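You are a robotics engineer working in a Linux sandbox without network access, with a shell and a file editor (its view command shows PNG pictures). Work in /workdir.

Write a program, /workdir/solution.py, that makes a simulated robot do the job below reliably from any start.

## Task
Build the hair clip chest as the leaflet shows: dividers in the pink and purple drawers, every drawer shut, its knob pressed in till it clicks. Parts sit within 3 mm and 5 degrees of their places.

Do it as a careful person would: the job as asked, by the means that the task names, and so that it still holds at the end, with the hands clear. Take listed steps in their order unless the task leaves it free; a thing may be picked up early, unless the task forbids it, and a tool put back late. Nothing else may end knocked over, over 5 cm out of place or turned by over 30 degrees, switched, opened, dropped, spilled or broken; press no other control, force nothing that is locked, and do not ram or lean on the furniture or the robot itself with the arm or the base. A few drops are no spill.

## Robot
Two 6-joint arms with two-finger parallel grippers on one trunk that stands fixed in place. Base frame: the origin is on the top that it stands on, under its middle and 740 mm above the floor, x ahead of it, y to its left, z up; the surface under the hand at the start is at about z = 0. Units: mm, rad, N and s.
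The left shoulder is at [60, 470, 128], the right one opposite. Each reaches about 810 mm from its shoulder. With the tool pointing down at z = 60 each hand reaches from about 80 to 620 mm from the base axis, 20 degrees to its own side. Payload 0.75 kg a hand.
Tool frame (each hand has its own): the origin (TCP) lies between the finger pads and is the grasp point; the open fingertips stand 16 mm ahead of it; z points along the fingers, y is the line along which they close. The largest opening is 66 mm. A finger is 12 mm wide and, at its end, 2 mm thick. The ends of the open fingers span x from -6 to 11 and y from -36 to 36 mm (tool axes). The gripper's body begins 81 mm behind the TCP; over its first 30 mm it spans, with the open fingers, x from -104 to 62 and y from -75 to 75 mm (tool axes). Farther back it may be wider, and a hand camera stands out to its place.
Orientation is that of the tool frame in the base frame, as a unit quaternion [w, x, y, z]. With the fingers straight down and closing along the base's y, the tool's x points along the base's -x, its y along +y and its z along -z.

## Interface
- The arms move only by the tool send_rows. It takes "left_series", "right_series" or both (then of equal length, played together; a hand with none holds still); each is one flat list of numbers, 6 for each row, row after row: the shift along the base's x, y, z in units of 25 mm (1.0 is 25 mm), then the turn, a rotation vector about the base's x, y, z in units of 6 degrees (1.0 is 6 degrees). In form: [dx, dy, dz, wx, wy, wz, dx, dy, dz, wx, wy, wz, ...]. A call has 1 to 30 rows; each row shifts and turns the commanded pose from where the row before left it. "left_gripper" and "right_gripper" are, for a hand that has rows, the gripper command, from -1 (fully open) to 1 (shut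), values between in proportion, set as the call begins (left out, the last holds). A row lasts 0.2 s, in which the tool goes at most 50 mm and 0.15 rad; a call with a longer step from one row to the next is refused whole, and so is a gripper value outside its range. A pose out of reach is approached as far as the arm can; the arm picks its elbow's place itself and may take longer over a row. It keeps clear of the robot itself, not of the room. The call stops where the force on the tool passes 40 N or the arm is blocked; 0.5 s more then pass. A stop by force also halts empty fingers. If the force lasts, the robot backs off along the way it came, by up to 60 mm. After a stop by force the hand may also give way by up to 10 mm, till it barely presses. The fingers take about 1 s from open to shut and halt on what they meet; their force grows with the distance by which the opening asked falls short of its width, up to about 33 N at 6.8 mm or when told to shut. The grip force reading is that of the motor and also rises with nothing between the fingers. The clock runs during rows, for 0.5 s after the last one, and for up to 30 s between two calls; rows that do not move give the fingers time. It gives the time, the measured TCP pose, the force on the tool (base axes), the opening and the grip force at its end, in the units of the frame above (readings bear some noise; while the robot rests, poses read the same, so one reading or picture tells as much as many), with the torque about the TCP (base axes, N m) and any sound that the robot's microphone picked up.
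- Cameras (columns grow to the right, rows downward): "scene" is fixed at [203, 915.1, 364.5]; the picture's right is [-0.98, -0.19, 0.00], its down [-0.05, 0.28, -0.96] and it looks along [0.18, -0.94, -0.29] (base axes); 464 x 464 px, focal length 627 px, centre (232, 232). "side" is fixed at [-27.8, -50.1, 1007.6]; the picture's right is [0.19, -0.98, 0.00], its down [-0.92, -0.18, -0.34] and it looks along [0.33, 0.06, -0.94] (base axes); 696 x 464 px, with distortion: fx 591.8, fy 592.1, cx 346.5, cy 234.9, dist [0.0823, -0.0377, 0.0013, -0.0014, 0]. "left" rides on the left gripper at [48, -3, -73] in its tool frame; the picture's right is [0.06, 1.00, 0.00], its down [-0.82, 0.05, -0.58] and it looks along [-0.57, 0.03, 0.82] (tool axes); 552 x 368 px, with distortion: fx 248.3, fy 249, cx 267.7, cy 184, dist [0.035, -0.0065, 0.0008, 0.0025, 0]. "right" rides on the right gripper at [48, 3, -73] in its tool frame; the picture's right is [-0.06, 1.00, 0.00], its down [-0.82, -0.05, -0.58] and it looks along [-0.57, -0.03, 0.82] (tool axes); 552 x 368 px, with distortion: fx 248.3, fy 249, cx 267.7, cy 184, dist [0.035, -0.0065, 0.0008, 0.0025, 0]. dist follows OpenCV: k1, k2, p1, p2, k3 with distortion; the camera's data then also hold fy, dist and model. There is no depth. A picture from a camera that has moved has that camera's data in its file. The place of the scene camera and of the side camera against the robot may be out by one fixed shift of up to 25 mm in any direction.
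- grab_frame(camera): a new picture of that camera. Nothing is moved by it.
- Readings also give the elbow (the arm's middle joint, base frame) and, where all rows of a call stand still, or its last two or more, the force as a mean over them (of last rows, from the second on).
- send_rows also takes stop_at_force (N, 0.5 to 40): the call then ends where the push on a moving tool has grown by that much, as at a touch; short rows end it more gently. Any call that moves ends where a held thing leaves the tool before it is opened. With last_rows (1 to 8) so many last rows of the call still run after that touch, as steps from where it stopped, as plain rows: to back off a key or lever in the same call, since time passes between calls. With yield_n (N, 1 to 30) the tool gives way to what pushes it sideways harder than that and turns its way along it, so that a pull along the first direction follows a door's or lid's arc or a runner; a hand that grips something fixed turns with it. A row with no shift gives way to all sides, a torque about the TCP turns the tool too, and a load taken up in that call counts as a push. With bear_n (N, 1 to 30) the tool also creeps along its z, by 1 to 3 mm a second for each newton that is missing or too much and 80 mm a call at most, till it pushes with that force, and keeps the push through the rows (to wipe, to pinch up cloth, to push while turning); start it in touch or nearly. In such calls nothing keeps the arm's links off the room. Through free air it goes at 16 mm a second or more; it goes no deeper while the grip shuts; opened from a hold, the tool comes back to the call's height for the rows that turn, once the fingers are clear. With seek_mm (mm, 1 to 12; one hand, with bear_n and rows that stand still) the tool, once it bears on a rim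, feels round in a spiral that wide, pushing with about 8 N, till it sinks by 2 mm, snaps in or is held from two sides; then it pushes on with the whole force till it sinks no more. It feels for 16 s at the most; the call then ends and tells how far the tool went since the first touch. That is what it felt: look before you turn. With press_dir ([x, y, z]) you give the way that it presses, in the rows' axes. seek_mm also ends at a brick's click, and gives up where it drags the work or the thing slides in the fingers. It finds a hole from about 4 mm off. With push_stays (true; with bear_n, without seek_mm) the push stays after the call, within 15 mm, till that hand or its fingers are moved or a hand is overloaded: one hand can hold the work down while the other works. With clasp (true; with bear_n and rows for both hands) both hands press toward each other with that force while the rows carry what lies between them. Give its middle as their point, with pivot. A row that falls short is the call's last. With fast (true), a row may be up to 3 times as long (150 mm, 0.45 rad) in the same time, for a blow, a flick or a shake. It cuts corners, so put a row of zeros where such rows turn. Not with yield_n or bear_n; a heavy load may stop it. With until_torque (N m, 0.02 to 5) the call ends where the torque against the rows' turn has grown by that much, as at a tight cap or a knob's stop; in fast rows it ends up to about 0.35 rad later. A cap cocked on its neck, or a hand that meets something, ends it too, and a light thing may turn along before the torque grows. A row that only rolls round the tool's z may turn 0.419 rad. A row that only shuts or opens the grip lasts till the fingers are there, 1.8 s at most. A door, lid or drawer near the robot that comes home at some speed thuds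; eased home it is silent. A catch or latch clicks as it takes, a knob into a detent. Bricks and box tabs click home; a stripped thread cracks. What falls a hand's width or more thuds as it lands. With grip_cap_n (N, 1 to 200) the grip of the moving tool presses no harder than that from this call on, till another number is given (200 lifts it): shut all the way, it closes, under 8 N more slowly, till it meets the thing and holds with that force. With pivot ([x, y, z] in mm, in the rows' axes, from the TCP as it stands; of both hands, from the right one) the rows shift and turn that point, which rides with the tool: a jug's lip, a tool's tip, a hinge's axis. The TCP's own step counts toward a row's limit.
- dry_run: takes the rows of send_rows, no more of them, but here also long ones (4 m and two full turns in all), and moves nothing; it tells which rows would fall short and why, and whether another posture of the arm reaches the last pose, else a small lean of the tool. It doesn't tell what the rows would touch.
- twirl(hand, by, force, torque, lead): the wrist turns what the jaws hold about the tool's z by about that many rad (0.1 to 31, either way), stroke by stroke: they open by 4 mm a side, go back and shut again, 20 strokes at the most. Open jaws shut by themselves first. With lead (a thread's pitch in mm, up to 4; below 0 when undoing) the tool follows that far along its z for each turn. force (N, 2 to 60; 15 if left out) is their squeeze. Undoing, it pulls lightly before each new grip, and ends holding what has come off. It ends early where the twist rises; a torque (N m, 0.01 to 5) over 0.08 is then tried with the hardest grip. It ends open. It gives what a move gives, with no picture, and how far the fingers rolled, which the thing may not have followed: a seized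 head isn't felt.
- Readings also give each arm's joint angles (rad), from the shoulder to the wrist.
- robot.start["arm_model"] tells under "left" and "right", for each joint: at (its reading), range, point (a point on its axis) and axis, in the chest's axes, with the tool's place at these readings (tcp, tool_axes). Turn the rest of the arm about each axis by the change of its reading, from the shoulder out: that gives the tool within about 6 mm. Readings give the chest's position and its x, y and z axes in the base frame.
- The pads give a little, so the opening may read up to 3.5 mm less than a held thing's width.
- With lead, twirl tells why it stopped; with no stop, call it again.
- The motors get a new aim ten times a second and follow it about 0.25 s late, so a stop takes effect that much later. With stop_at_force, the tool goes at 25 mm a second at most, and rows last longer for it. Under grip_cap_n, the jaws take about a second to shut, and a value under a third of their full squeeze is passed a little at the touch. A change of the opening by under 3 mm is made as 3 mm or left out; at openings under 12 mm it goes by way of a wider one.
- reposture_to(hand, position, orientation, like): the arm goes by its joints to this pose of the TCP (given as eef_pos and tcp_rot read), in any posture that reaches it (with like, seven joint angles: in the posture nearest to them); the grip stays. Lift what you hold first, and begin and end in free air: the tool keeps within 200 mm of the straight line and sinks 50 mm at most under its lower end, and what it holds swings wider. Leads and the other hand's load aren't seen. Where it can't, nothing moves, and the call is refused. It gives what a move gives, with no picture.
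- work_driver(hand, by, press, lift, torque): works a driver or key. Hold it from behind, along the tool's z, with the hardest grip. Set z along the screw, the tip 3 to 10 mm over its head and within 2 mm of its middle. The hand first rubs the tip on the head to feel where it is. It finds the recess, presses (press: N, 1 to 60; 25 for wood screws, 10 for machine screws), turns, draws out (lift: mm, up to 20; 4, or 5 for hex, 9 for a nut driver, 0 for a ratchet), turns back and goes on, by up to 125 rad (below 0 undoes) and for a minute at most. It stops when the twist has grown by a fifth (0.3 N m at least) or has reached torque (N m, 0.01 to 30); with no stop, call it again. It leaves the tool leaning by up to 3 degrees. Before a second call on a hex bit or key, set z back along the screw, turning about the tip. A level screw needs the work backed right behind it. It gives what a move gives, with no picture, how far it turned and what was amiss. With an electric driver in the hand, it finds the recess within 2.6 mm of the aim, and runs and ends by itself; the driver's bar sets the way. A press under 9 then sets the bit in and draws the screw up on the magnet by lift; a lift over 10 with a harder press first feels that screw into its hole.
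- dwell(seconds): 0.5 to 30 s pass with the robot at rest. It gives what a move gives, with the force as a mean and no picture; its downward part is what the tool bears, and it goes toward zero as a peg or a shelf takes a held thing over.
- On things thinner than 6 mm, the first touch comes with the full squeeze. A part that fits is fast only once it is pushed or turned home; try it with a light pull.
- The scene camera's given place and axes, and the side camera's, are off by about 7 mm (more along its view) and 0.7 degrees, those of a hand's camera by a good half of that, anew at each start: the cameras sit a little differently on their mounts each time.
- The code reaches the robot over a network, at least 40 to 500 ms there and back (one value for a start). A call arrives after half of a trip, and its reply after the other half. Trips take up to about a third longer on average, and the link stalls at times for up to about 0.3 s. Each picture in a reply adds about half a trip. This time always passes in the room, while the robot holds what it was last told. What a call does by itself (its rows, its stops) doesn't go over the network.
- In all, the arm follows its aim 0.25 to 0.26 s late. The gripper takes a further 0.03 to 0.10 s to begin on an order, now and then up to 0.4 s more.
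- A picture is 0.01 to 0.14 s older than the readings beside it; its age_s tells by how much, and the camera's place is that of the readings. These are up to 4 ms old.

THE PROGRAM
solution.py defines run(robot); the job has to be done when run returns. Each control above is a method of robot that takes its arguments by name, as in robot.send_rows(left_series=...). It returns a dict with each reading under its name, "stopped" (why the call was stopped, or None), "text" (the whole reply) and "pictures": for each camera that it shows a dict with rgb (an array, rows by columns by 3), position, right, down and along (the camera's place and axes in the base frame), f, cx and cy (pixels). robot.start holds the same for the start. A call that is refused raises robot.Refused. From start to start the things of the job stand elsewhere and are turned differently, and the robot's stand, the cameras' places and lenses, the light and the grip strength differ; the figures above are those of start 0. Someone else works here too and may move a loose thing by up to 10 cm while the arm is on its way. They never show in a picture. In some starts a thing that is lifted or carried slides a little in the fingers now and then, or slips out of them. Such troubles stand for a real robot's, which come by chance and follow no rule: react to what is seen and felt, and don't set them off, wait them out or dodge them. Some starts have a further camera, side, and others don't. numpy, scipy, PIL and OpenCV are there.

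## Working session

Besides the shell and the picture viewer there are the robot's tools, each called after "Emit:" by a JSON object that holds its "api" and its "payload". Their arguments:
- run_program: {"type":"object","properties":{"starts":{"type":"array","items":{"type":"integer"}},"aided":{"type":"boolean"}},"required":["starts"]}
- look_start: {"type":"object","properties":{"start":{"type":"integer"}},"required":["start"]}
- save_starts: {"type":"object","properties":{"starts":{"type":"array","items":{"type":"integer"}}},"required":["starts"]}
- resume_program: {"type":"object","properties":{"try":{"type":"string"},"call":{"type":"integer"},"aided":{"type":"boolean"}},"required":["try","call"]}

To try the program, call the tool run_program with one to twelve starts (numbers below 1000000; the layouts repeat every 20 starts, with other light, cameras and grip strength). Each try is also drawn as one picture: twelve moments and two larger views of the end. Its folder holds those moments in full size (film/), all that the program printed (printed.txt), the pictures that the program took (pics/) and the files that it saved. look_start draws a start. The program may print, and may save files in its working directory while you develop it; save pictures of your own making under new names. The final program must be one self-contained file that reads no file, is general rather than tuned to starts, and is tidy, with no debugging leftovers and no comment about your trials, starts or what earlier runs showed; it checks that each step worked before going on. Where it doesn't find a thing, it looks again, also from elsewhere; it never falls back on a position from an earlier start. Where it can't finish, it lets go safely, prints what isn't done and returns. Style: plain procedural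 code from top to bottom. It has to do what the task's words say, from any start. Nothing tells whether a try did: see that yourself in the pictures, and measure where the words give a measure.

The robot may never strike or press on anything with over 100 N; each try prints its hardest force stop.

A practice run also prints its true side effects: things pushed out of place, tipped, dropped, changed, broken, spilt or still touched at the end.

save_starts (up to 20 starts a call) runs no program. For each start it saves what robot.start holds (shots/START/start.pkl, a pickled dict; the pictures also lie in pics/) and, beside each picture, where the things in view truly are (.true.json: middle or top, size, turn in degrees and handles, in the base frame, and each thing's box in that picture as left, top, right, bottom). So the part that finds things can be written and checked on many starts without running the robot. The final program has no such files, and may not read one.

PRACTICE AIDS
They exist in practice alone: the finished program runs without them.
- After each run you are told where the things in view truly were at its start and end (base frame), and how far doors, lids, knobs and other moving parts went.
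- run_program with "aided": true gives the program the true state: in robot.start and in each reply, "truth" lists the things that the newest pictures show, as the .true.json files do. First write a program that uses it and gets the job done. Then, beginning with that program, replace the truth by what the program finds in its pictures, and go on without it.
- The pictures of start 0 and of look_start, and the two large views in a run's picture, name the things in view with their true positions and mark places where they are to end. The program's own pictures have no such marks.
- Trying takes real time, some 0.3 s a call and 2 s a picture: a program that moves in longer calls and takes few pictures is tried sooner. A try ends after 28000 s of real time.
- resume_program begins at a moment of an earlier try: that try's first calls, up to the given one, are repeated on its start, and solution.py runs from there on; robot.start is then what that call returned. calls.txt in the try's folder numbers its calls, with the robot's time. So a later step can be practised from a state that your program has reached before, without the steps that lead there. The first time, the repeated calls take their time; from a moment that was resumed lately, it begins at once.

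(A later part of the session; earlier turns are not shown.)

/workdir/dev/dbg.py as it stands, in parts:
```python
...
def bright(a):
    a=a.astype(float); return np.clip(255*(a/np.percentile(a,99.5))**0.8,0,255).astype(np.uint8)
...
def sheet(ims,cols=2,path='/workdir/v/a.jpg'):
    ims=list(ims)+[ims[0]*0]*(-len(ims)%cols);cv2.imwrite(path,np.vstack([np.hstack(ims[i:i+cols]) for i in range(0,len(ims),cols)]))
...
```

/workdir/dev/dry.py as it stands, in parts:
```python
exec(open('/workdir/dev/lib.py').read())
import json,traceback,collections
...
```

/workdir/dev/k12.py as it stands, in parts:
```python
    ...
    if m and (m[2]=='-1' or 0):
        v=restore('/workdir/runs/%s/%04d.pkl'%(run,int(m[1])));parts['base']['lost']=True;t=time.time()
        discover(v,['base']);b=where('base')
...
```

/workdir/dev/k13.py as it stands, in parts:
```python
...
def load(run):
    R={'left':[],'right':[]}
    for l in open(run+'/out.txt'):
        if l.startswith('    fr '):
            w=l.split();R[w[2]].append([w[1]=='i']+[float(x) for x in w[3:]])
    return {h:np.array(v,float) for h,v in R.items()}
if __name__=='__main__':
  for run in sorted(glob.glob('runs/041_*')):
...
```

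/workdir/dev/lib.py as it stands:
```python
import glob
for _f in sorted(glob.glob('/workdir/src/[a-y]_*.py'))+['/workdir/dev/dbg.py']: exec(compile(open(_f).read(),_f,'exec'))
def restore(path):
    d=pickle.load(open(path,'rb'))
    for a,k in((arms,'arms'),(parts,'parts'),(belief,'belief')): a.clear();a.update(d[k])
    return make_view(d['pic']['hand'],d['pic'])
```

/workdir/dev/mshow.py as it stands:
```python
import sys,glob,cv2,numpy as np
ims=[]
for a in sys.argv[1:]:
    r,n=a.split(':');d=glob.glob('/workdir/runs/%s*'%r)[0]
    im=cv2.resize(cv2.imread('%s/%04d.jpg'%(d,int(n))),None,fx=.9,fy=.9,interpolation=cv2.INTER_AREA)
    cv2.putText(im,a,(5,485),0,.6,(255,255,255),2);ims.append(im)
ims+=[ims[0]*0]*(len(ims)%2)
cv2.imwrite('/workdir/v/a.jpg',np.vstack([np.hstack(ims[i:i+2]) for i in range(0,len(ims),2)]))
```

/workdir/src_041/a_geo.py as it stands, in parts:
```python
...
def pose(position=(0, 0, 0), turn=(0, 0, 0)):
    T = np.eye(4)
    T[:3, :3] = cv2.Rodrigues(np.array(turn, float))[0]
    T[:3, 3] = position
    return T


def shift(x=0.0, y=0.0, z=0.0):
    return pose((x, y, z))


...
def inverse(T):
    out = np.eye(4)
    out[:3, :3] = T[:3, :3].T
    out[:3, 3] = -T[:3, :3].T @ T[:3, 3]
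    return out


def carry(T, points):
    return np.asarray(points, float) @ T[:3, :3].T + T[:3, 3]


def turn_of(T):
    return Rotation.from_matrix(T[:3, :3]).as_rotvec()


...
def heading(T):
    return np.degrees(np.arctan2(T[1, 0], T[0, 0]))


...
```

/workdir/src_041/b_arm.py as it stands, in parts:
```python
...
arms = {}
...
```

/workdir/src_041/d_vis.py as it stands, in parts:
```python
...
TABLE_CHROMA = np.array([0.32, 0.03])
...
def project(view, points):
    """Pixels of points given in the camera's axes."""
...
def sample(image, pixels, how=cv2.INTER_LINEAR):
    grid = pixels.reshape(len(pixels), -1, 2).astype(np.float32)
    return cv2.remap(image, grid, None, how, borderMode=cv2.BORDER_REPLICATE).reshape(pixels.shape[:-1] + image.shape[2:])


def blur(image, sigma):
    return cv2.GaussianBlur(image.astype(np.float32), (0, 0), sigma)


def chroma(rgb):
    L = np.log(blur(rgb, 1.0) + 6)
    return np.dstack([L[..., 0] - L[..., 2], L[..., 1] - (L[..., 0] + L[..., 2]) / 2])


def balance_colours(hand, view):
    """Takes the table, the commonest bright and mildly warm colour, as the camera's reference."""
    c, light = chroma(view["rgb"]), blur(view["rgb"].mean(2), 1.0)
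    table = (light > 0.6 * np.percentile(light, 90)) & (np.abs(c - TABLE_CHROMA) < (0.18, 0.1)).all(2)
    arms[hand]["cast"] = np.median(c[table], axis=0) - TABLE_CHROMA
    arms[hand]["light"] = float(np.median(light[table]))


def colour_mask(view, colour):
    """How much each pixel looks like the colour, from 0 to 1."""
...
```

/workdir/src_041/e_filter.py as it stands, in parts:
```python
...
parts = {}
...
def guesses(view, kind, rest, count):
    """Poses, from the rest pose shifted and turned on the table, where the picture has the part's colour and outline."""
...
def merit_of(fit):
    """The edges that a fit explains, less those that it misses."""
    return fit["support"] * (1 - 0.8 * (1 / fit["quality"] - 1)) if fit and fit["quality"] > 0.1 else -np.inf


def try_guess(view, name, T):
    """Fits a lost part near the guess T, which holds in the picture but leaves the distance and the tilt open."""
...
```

```bash
cd /workdir && ls runs/041_start78/00[5-9]*.jpg | xargs -n1 basename | tr '\n' ' '; sed -n 50,90p runs/041_start78/calls.txt | grep grab | tr '\n' ' '; python3 dev/mshow.py 041_start78:58 041_start78:66 041_start78:74 041_start78:86 041_start78:196 041_start78:198; ls runs/041_start78/pics | head -30
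```

```text
0058.jpg 0066.jpg 0074.jpg 0082.jpg 0086.jpg 0094.jpg 0096.jpg 0099.jpg 56 152.4 s grab_frame 58 156.0 s grab_frame 60 159.9 s grab_frame 62 163.6 s grab_frame 64 168.0 s grab_frame 66 172.7 s grab_frame 68 176.7 s grab_frame 70 180.7 s grab_frame 72 184.7 s grab_frame 74 189.3 s grab_frame 76 194.2 s grab_frame 78 198.1 s grab_frame 80 202.4 s grab_frame 82 206.9 s grab_frame 84 211.8 s grab_frame 86 216.2 s grab_frame 88 220.9 s grab_frame 000_left.json
000_left.png
000_right.json
000_right.png
000_scene.json
000_scene.png
000_side.json
000_side.png
008_left.json
008_left.png
011_left.json
011_left.png
014_left.json
014_left.png
018_right.json
018_right.png
021_right.json
021_right.png
024_right.json
024_right.png
028_left.json
028_left.png
032_right.json
032_right.png
036_left.json
036_left.png
039_left.json
039_left.png
046_left.json
046_left.png
```

View /workdir/v/a.jpg

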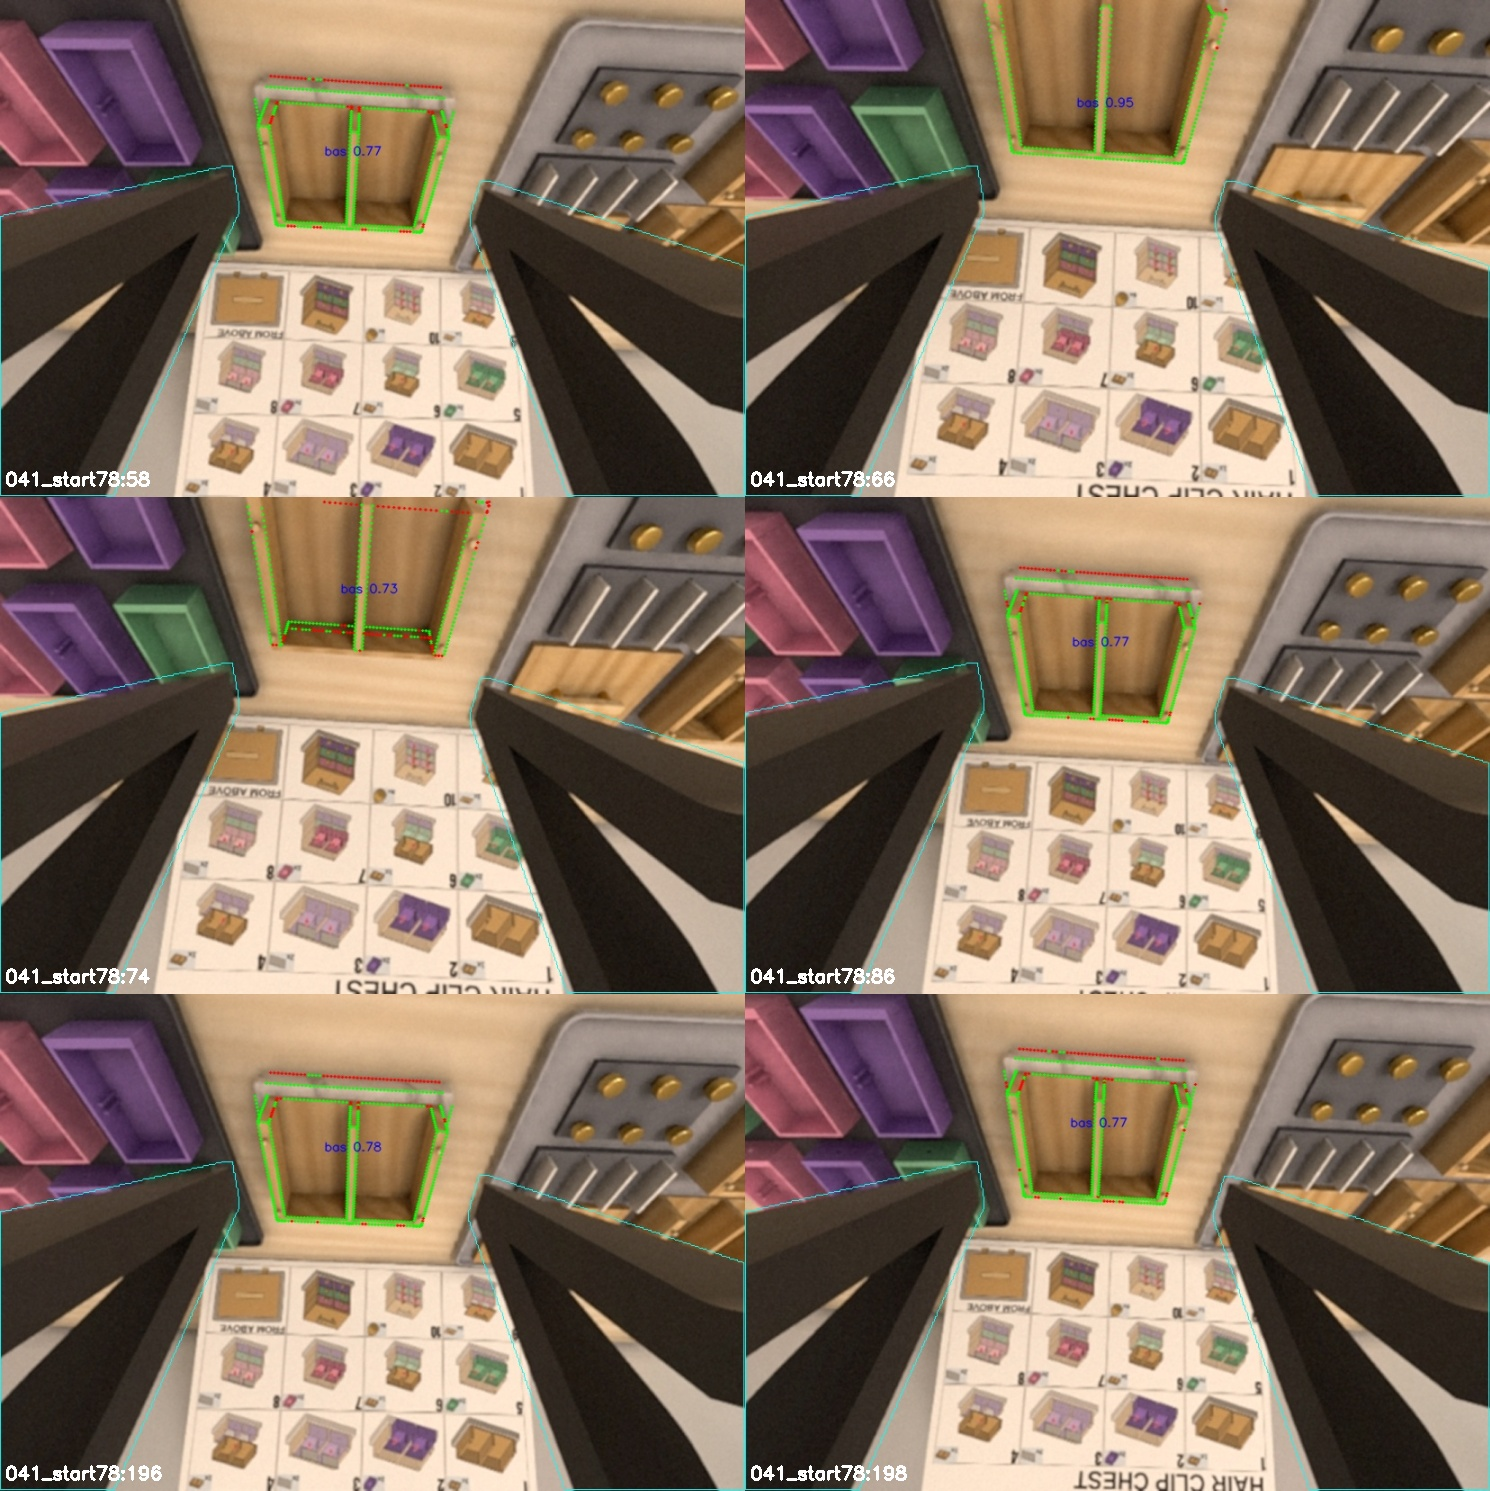

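```bash
cd /workdir && cat > dev/k15.py <<'E'
exec(open('/workdir/dev/lib.py').read())
import json
log=lambda *a:None;note=lambda *a:None
def from_pics(run,call,state):
    """view of the picture taken at a call, with the filter state of another pkl"""
    restore('/workdir/runs/%s/%04d.pkl'%(run,state))
    grabs=[int(l.split()[0]) for l in open('/workdir/runs/%s/calls.txt'%run) if 'grab_frame' in l]
    fs=sorted(f for f in glob.glob('/workdir/runs/%s/pics/*.json'%run) if '/000_' not in f)
    fs.sort(key=lambda f:int(f.split('/')[-1].split('_')[0]))
    f=fs[grabs.index(call)];j=json.load(open(f));hand=f.split('_')[-1][:-5]
    return f,j,hand
if __name__=='__main__':
    f,j,hand=from_pics('041_start78',60,58);print(f,j)
E
python3 dev/k15.py; python3 - <<'E'
exec(open('/workdir/dev/lib.py').read())
note=lambda *a:None
ims=[]
for n in (58,86,196,198):
    v=restore('/workdir/runs/041_start78/%04d.pkl'%n);parts['base']['lost']=True
    m=colour_mask(v,'wood');im=cv2.cvtColor((m*255).astype(np.uint8),cv2.COLOR_GRAY2BGR)
    gs=guesses(v,'base',shift(),5)
    print(n,[(g[:2,3].round(),round(heading(g))) for g in gs[::2]],arms['left']['cast'],arms['left']['light'])
    for g in gs:
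        f=try_guess(v,'base',g)
        if f and f['quality']>.4: print('   ',g[:2,3].round(),round(heading(g)),round(f['quality'],2),round(merit_of(f)))
    ims.append(im)
sheet(ims)
E
```

```text
/workdir/runs/041_start78/pics/079_left.json {'position': [169.1, 1.5, 305.6], 'right': [-0.0093, 0.9998, -0.0189], 'down': [0.6463, 0.0205, 0.7628], 'along': [0.7631, -0.0052, -0.6463], 'f': 248.3, 'cx': 267.7, 'cy': 184.0, 'fy': 249.0, 'dist': [0.035, -0.0065, 0.0008, 0.0025, 0], 'model': 'radial', 'age_s': 0.053}
58 [(array([344., -23.]), 88), (array([387.,  62.]), 180), (array([348.,  39.]), 92), (array([295.,  60.]), 2), (array([409.,  39.]), 95)] [-0.07 -0.03] 106.82090759277344
    [344. -23.] -92 0.63 69
    [387.  62.] 0 0.41 -13
    [348.  39.] -88 0.42 -8
86 [(array([288.,  48.]), 92), (array([301.,  63.]), 179), (array([289., -32.]), 100), (array([343., -26.]), 102), (array([391., -45.]), 176)] [-0.07 -0.03] 106.82090759277344
    [343. -26.] -78 0.52 27
196 [(array([367., -38.]), 2), (array([343., -18.]), 93), (array([305., -42.]), 5), (array([294.,  66.]), 179), (array([539., -87.]), 167)] [-0.07 -0.03] 106.82090759277344
    [343. -18.] -87 0.54 33
198 [(array([348., -23.]), 90), (array([294., -26.]), 93), (array([392.,  66.]), 2), (array([368., -38.]), 8), (array([294.,  44.]), 93)] [-0.07 -0.03] 106.82090759277344
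    [348. -23.] -90 0.47 10
```

View /workdir/v/a.jpg

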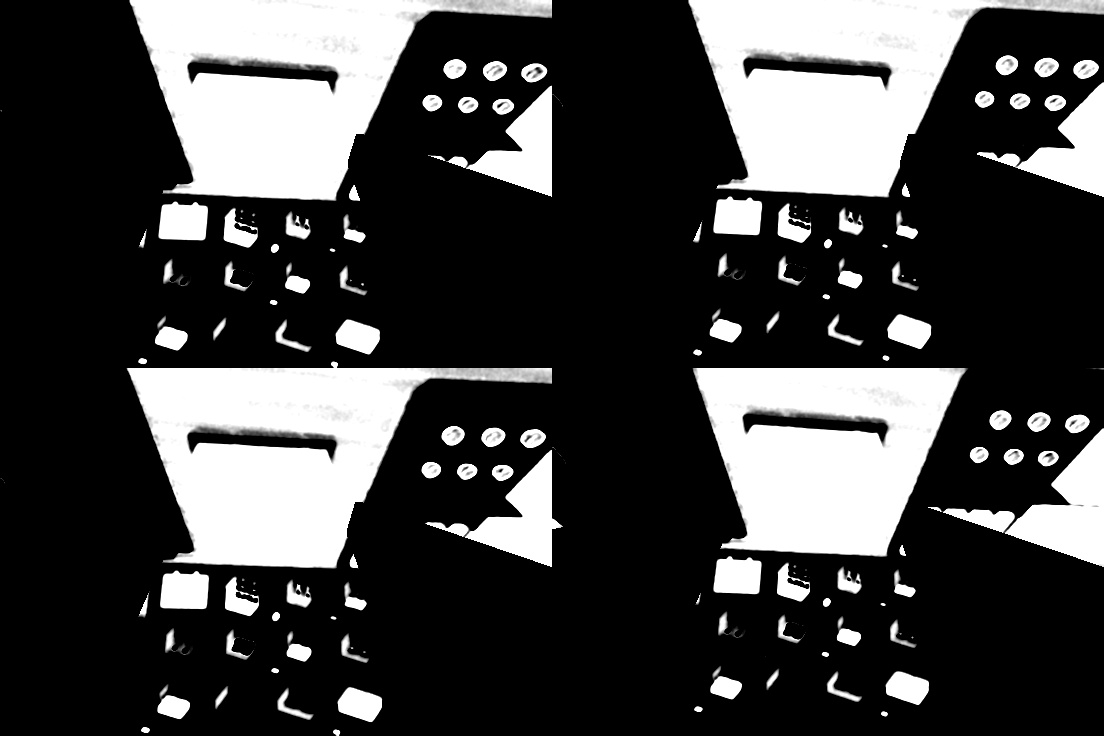

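```bash
cd /workdir && cat > dev/k16.py <<'E'
exec(open('/workdir/dev/lib.py').read())
import json
ims=[]
for run in sorted(glob.glob('/workdir/runs/041_*')+glob.glob('/workdir/runs/037_*')):
    out=run[-11:]
    for hand in('left','right'):
        rgb=cv2.imread(run+'/pics/000_%s.png'%hand)[:,:,::-1];j=json.load(open(run+'/pics/000_%s.json'%hand))
        arms[hand]={};balance_colours(hand,dict(rgb=rgb))
        T=pose(j['position'],turn_of(np.array([j['right'],j['down'],j['along']]).T))
        pts=np.array([(x,y,0) for x in range(100,240,5) for y in range(-300,300,5)],float)
        px=project(j,carry(inverse(T),pts));ok=(px>5).all(1)&(px<(546,150)).all(1)
        c=sample(chroma(rgb),px[ok]);L=sample(blur(rgb.mean(2),1),px[ok])
        out+=' | %s old %s %3.0f new %s %3.0f n%d iqr%s'%(hand[0],arms[hand]['cast']+TABLE_CHROMA,arms[hand]['light'],np.median(c,0),np.median(L),ok.sum(),np.subtract(*np.percentile(c[:,0],[75,25])).round(2))
        if run[-2:] in('78','61','75'):
            im=bright(rgb[:,:,::-1]).copy()
            for p in px[ok]: cv2.circle(im,tuple(p.astype(int)),0,(0,0,255))
            ims.append(im)
    print(out)
sheet(ims)
E
python3 dev/k16.py
```

```text
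Traceback (most recent call last):
  File "/workdir/dev/k16.py", line 12, in <module>
    c=sample(chroma(rgb),px[ok]);L=sample(blur(rgb.mean(2),1),px[ok])
  File "/workdir/src/d_vis.py", line 39, in sample
    grid = pixels.reshape(len(pixels), -1, 2).astype(np.float32)
           ~~~~~~~~~~~~~~^^^^^^^^^^^^^^^^^^^^
ValueError: cannot reshape array of size 0 into shape (0,newaxis,2)
```

View /workdir/v/a.jpg

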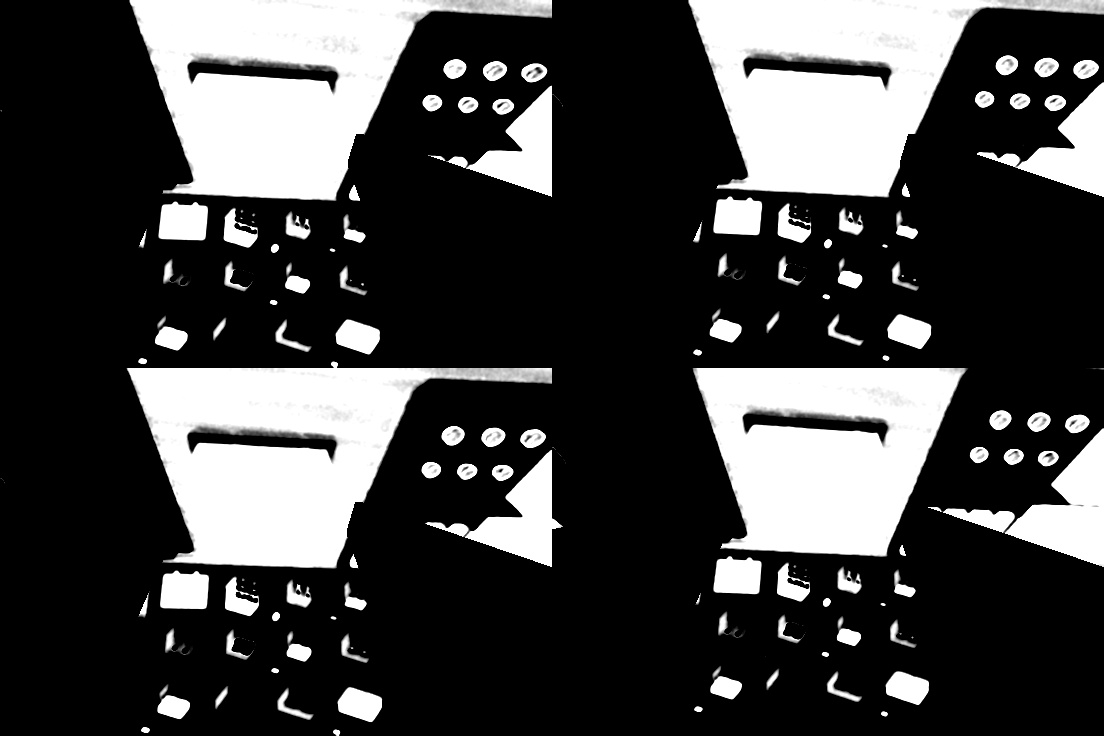

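```bash
cd /workdir && cat > dev/k16.py <<'E'
exec(open('/workdir/dev/lib.py').read())
import json
ims=[]
for run in sorted(glob.glob('/workdir/runs/041_*')+glob.glob('/workdir/runs/037_*')):
    out=run[-11:]
    for hand in('left','right'):
        rgb=cv2.imread(run+'/pics/000_%s.png'%hand)[:,:,::-1];j=json.load(open(run+'/pics/000_%s.json'%hand))
        arms[hand]={};balance_colours(hand,dict(rgb=rgb))
        out+=' | %s old %s %3.0f'%(hand[0],arms[hand]['cast']+TABLE_CHROMA,arms[hand]['light'])
        if run[-2:] in('78','61','75'):
            ims.append(rgb[:,:,::-1])
    print(out)
sheet(ims)
E
python3 dev/k16.py
```

```text
037_start40 | l old [0.24 0.03] 112 | r old [0.43 0.05]  96
037_start44 | l old [0.37 0.04] 136 | r old [0.38 0.04] 113
037_start47 | l old [0.36 0.03] 113 | r old [0.24 0.  ] 115
037_start48 | l old [0.22 0.01] 143 | r old [ 0.33 -0.01] 103
037_start49 | l old [0.32 0.05]  90 | r old [0.35 0.03] 102
037_start50 | l old [ 0.18 -0.  ] 122 | r old [0.38 0.03] 114
037_start51 | l old [0.32 0.05] 106 | r old [0.3  0.05] 113
037_start53 | l old [0.25 0.02] 125 | r old [0.23 0.01] 117
037_start56 | l old [0.34 0.04] 122 | r old [0.26 0.06] 131
037_start57 | l old [0.37 0.06] 101 | r old [0.36 0.06]  96
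041_start61 | l old [0.31 0.05] 109 | r old [0.34 0.05]  94
041_start62 | l old [0.33 0.05]  95 | r old [0.35 0.03]  86
041_start63 | l old [0.37 0.04] 101 | r old [0.43 0.05]  98
041_start65 | l old [0.36 0.06] 109 | r old [0.38 0.04] 118
041_start66 | l old [0.37 0.01] 120 | r old [0.38 0.03] 102
041_start68 | l old [0.36 0.05] 118 | r old [0.38 0.07] 104
041_start69 | l old [0.31 0.05] 100 | r old [0.33 0.05] 108
041_start72 | l old [0.36 0.03]  99 | r old [0.42 0.03] 110
041_start74 | l old [0.19 0.02] 121 | r old [0.38 0.05] 117
041_start75 | l old [0.26 0.02] 112 | r old [0.35 0.  ]  98
041_start78 | l old [0.25 0.  ] 107 | r old [0.41 0.05] 100
041_start79 | l old [0.34 0.05]  92 | r old [0.19 0.08]  98
```

View /workdir/v/a.jpg

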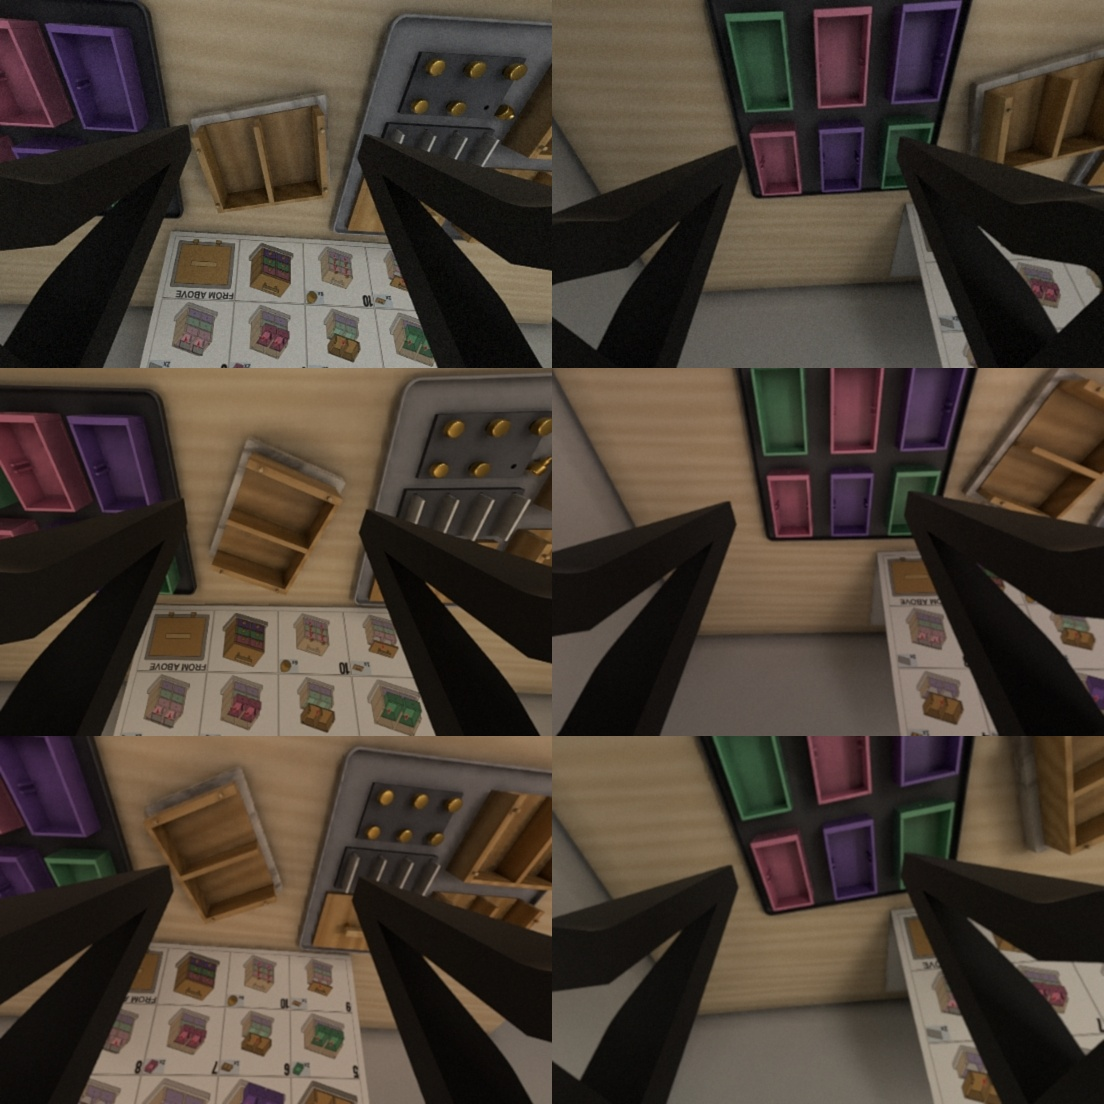

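```bash
cd /workdir && cat > dev/k16.py <<'E'
exec(open('/workdir/dev/lib.py').read())
import json
def true_table(run,hand):
    C=[]
    for f in sorted(glob.glob(run+'/pics/0[0-4]?_%s.json'%hand))[1:6]:
        j=json.load(open(f));rgb=cv2.imread(f[:-4]+'png')[:,:,::-1]
        T=pose(j['position'],turn_of(np.array([j['right'],j['down'],j['along']]).T))
        pts=np.array([(x,y,0) for x in range(130,225,5) for y in range(-330,330,5)],float)
        px=project(j,carry(inverse(T),pts));ok=(px>5).all(1)&(px<(546,120)).all(1)
        if ok.sum(): C.append(np.c_[sample(chroma(rgb),px[ok]),sample(blur(rgb.mean(2),1),px[ok])])
    return (np.median(np.vstack(C),0),len(np.vstack(C))) if C else (np.zeros(3),0)
def new(rgb):
    c,light=chroma(rgb),blur(rgb.mean(2),1.0)
    c=blur(c,2)
    bright=light>0.6*np.percentile(light,90)
    us=np.arange(-.25,.26,.02)
    near=lambda u:(np.abs(c[bright][:,0]-u)<.06).sum()
    sc=[near(u+TABLE_CHROMA[0])*near(u+NEUTRAL) for u in us]
    u=us[np.argmax(sc)]
    table=bright&(np.abs(c-TABLE_CHROMA-(u,0))<(.08,.1)).all(2)
    neutral=bright&(np.abs(c-(u+NEUTRAL,0))<(.08,.1)).all(2)
    return np.median(c[table],0),np.median(light[table]),np.median(c[neutral],0)
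NEUTRAL=0.03
for run in sorted(glob.glob('/workdir/runs/041_*')+glob.glob('/workdir/runs/037_*')+glob.glob('/workdir/runs/029_*')):
    out=run[-11:]
    for hand in('left','right'):
        rgb=cv2.imread(run+'/pics/000_%s.png'%hand)[:,:,::-1]
        arms[hand]={};balance_colours(hand,dict(rgb=rgb));t,n=true_table(run,hand);c,l,w=new(rgb)
        out+=' | %s true %5.2f %3.0f n%4d old %5.2f %3.0f new %5.2f %3.0f w%5.2f'%(hand[0],t[0],t[2],n,arms[hand]['cast'][0]+TABLE_CHROMA[0],arms[hand]['light'],c[0],l,c[0]-w[0])
    print(out)
E
python3 dev/k16.py
```

```text
/029_start0 | l true  0.36 100 n   2 old  0.39 104 new  0.41 101 w 0.27 | r true  0.36 102 n 127 old  0.35 115 new  0.35 116 w 0.26
029_start10 | l true  0.30  98 n 205 old  0.33  99 new  0.33  99 w 0.25 | r true  0.35 116 n 406 old  0.32 102 new  0.32 102 w 0.25
029_start17 | l true  0.31  99 n 926 old  0.36 110 new  0.36 110 w 0.31 | r true  0.34 107 n 395 old  0.36 101 new  0.37 103 w 0.26
/029_start9 | l true  0.38 113 n  32 old  0.40 116 new  0.43 113 w 0.27 | r true  0.37 137 n 114 old  0.38 116 new  0.40 118 w 0.26
037_start40 | l true  0.00   0 n   0 old  0.24 112 new  0.48 109 w 0.26 | r true  0.45  91 n 171 old  0.43  96 new  0.45  96 w 0.26
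037_start44 | l true  0.39 135 n  26 old  0.37 136 new  0.40 133 w 0.26 | r true  0.42 125 n 139 old  0.38 113 new  0.42 117 w 0.26
037_start47 | l true  0.42 118 n  14 old  0.36 113 new  0.38 113 w 0.26 | r true  0.20  31 n 660 old  0.24 115 new  0.49 110 w 0.27
037_start48 | l true  0.42 138 n 402 old  0.22 143 new  0.46 133 w 0.26 | r true  0.57 116 n 103 old  0.33 103 new  0.58 111 w 0.25
037_start49 | l true  0.31 101 n  83 old  0.32  90 new  0.33  90 w 0.25 | r true  0.35 110 n 120 old  0.35 102 new  0.36 103 w 0.25
037_start50 | l true  0.38 113 n 155 old  0.18 122 new  0.42 127 w 0.28 | r true  0.38 133 n 380 old  0.38 114 new  0.41 118 w 0.26
037_start51 | l true  0.22  58 n 112 old  0.32 106 new  0.33 107 w 0.26 | r true  0.14  49 n 365 old  0.30 113 new  0.30 114 w 0.26
037_start53 | l true  0.40 124 n 288 old  0.25 125 new  0.42 115 w 0.26 | r true  0.43 121 n 149 old  0.23 117 new  0.44 121 w 0.26
037_start56 | l true  0.32 138 n 832 old  0.34 122 new  0.34 126 w 0.25 | r true  0.25 119 n 389 old  0.26 131 new  0.26 132 w 0.25
037_start57 | l true  0.34 102 n 994 old  0.37 101 new  0.38 102 w 0.28 | r true  0.36 106 n 397 old  0.36  96 new  0.37  96 w 0.26
041_start61 | l true  0.32  98 n   8 old  0.31 109 new  0.31 110 w 0.25 | r true  0.34 104 n 129 old  0.34  94 new  0.34  94 w 0.25
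041_start62 | l true  0.32  92 n  93 old  0.33  95 new  0.33  95 w 0.26 | r true  0.34  91 n 391 old  0.35  86 new  0.36  86 w 0.26
041_start63 | l true  0.00   0 n   0 old  0.37 101 new  0.40  98 w 0.26 | r true  0.45 112 n 137 old  0.43  98 new  0.46  98 w 0.26
041_start65 | l true  0.36 129 n  44 old  0.36 109 new  0.37 109 w 0.27 | r true  0.40 133 n 121 old  0.38 118 new  0.41 121 w 0.26
041_start66 | l true  0.40  88 n  19 old  0.37 120 new  0.39 117 w 0.25 | r true  0.40 135 n 127 old  0.38 102 new  0.39 104 w 0.25
041_start68 | l true  0.38 132 n 350 old  0.36 118 new  0.40 117 w 0.26 | r true  0.39 135 n 115 old  0.38 104 new  0.39 106 w 0.26
041_start69 | l true  0.30 102 n  32 old  0.31 100 new  0.31 101 w 0.26 | r true  0.33 118 n 144 old  0.33 108 new  0.33 109 w 0.25
041_start72 | l true  0.34 102 n 236 old  0.36  99 new  0.36 100 w 0.26 | r true  0.47 112 n 134 old  0.42 110 new  0.44 110 w 0.26
041_start74 | l true  0.40 143 n  61 old  0.19 121 new  0.41 128 w 0.25 | r true  0.39 132 n 123 old  0.38 117 new  0.39 119 w 0.25
041_start75 | l true  0.51 114 n  35 old  0.26 112 new  0.49 108 w 0.27 | r true  0.48 123 n 254 old  0.35  98 new  0.46 105 w 0.26
041_start78 | l true  0.49 106 n 209 old  0.25 107 new  0.51 103 w 0.26 | r true  0.45 113 n 166 old  0.41 100 new  0.44 101 w 0.27
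041_start79 | l true  0.29  85 n 434 old  0.34  92 new  0.34  93 w 0.25 | r true  0.15  76 n 428 old  0.19  98 new  0.19  98 w 0.26
```

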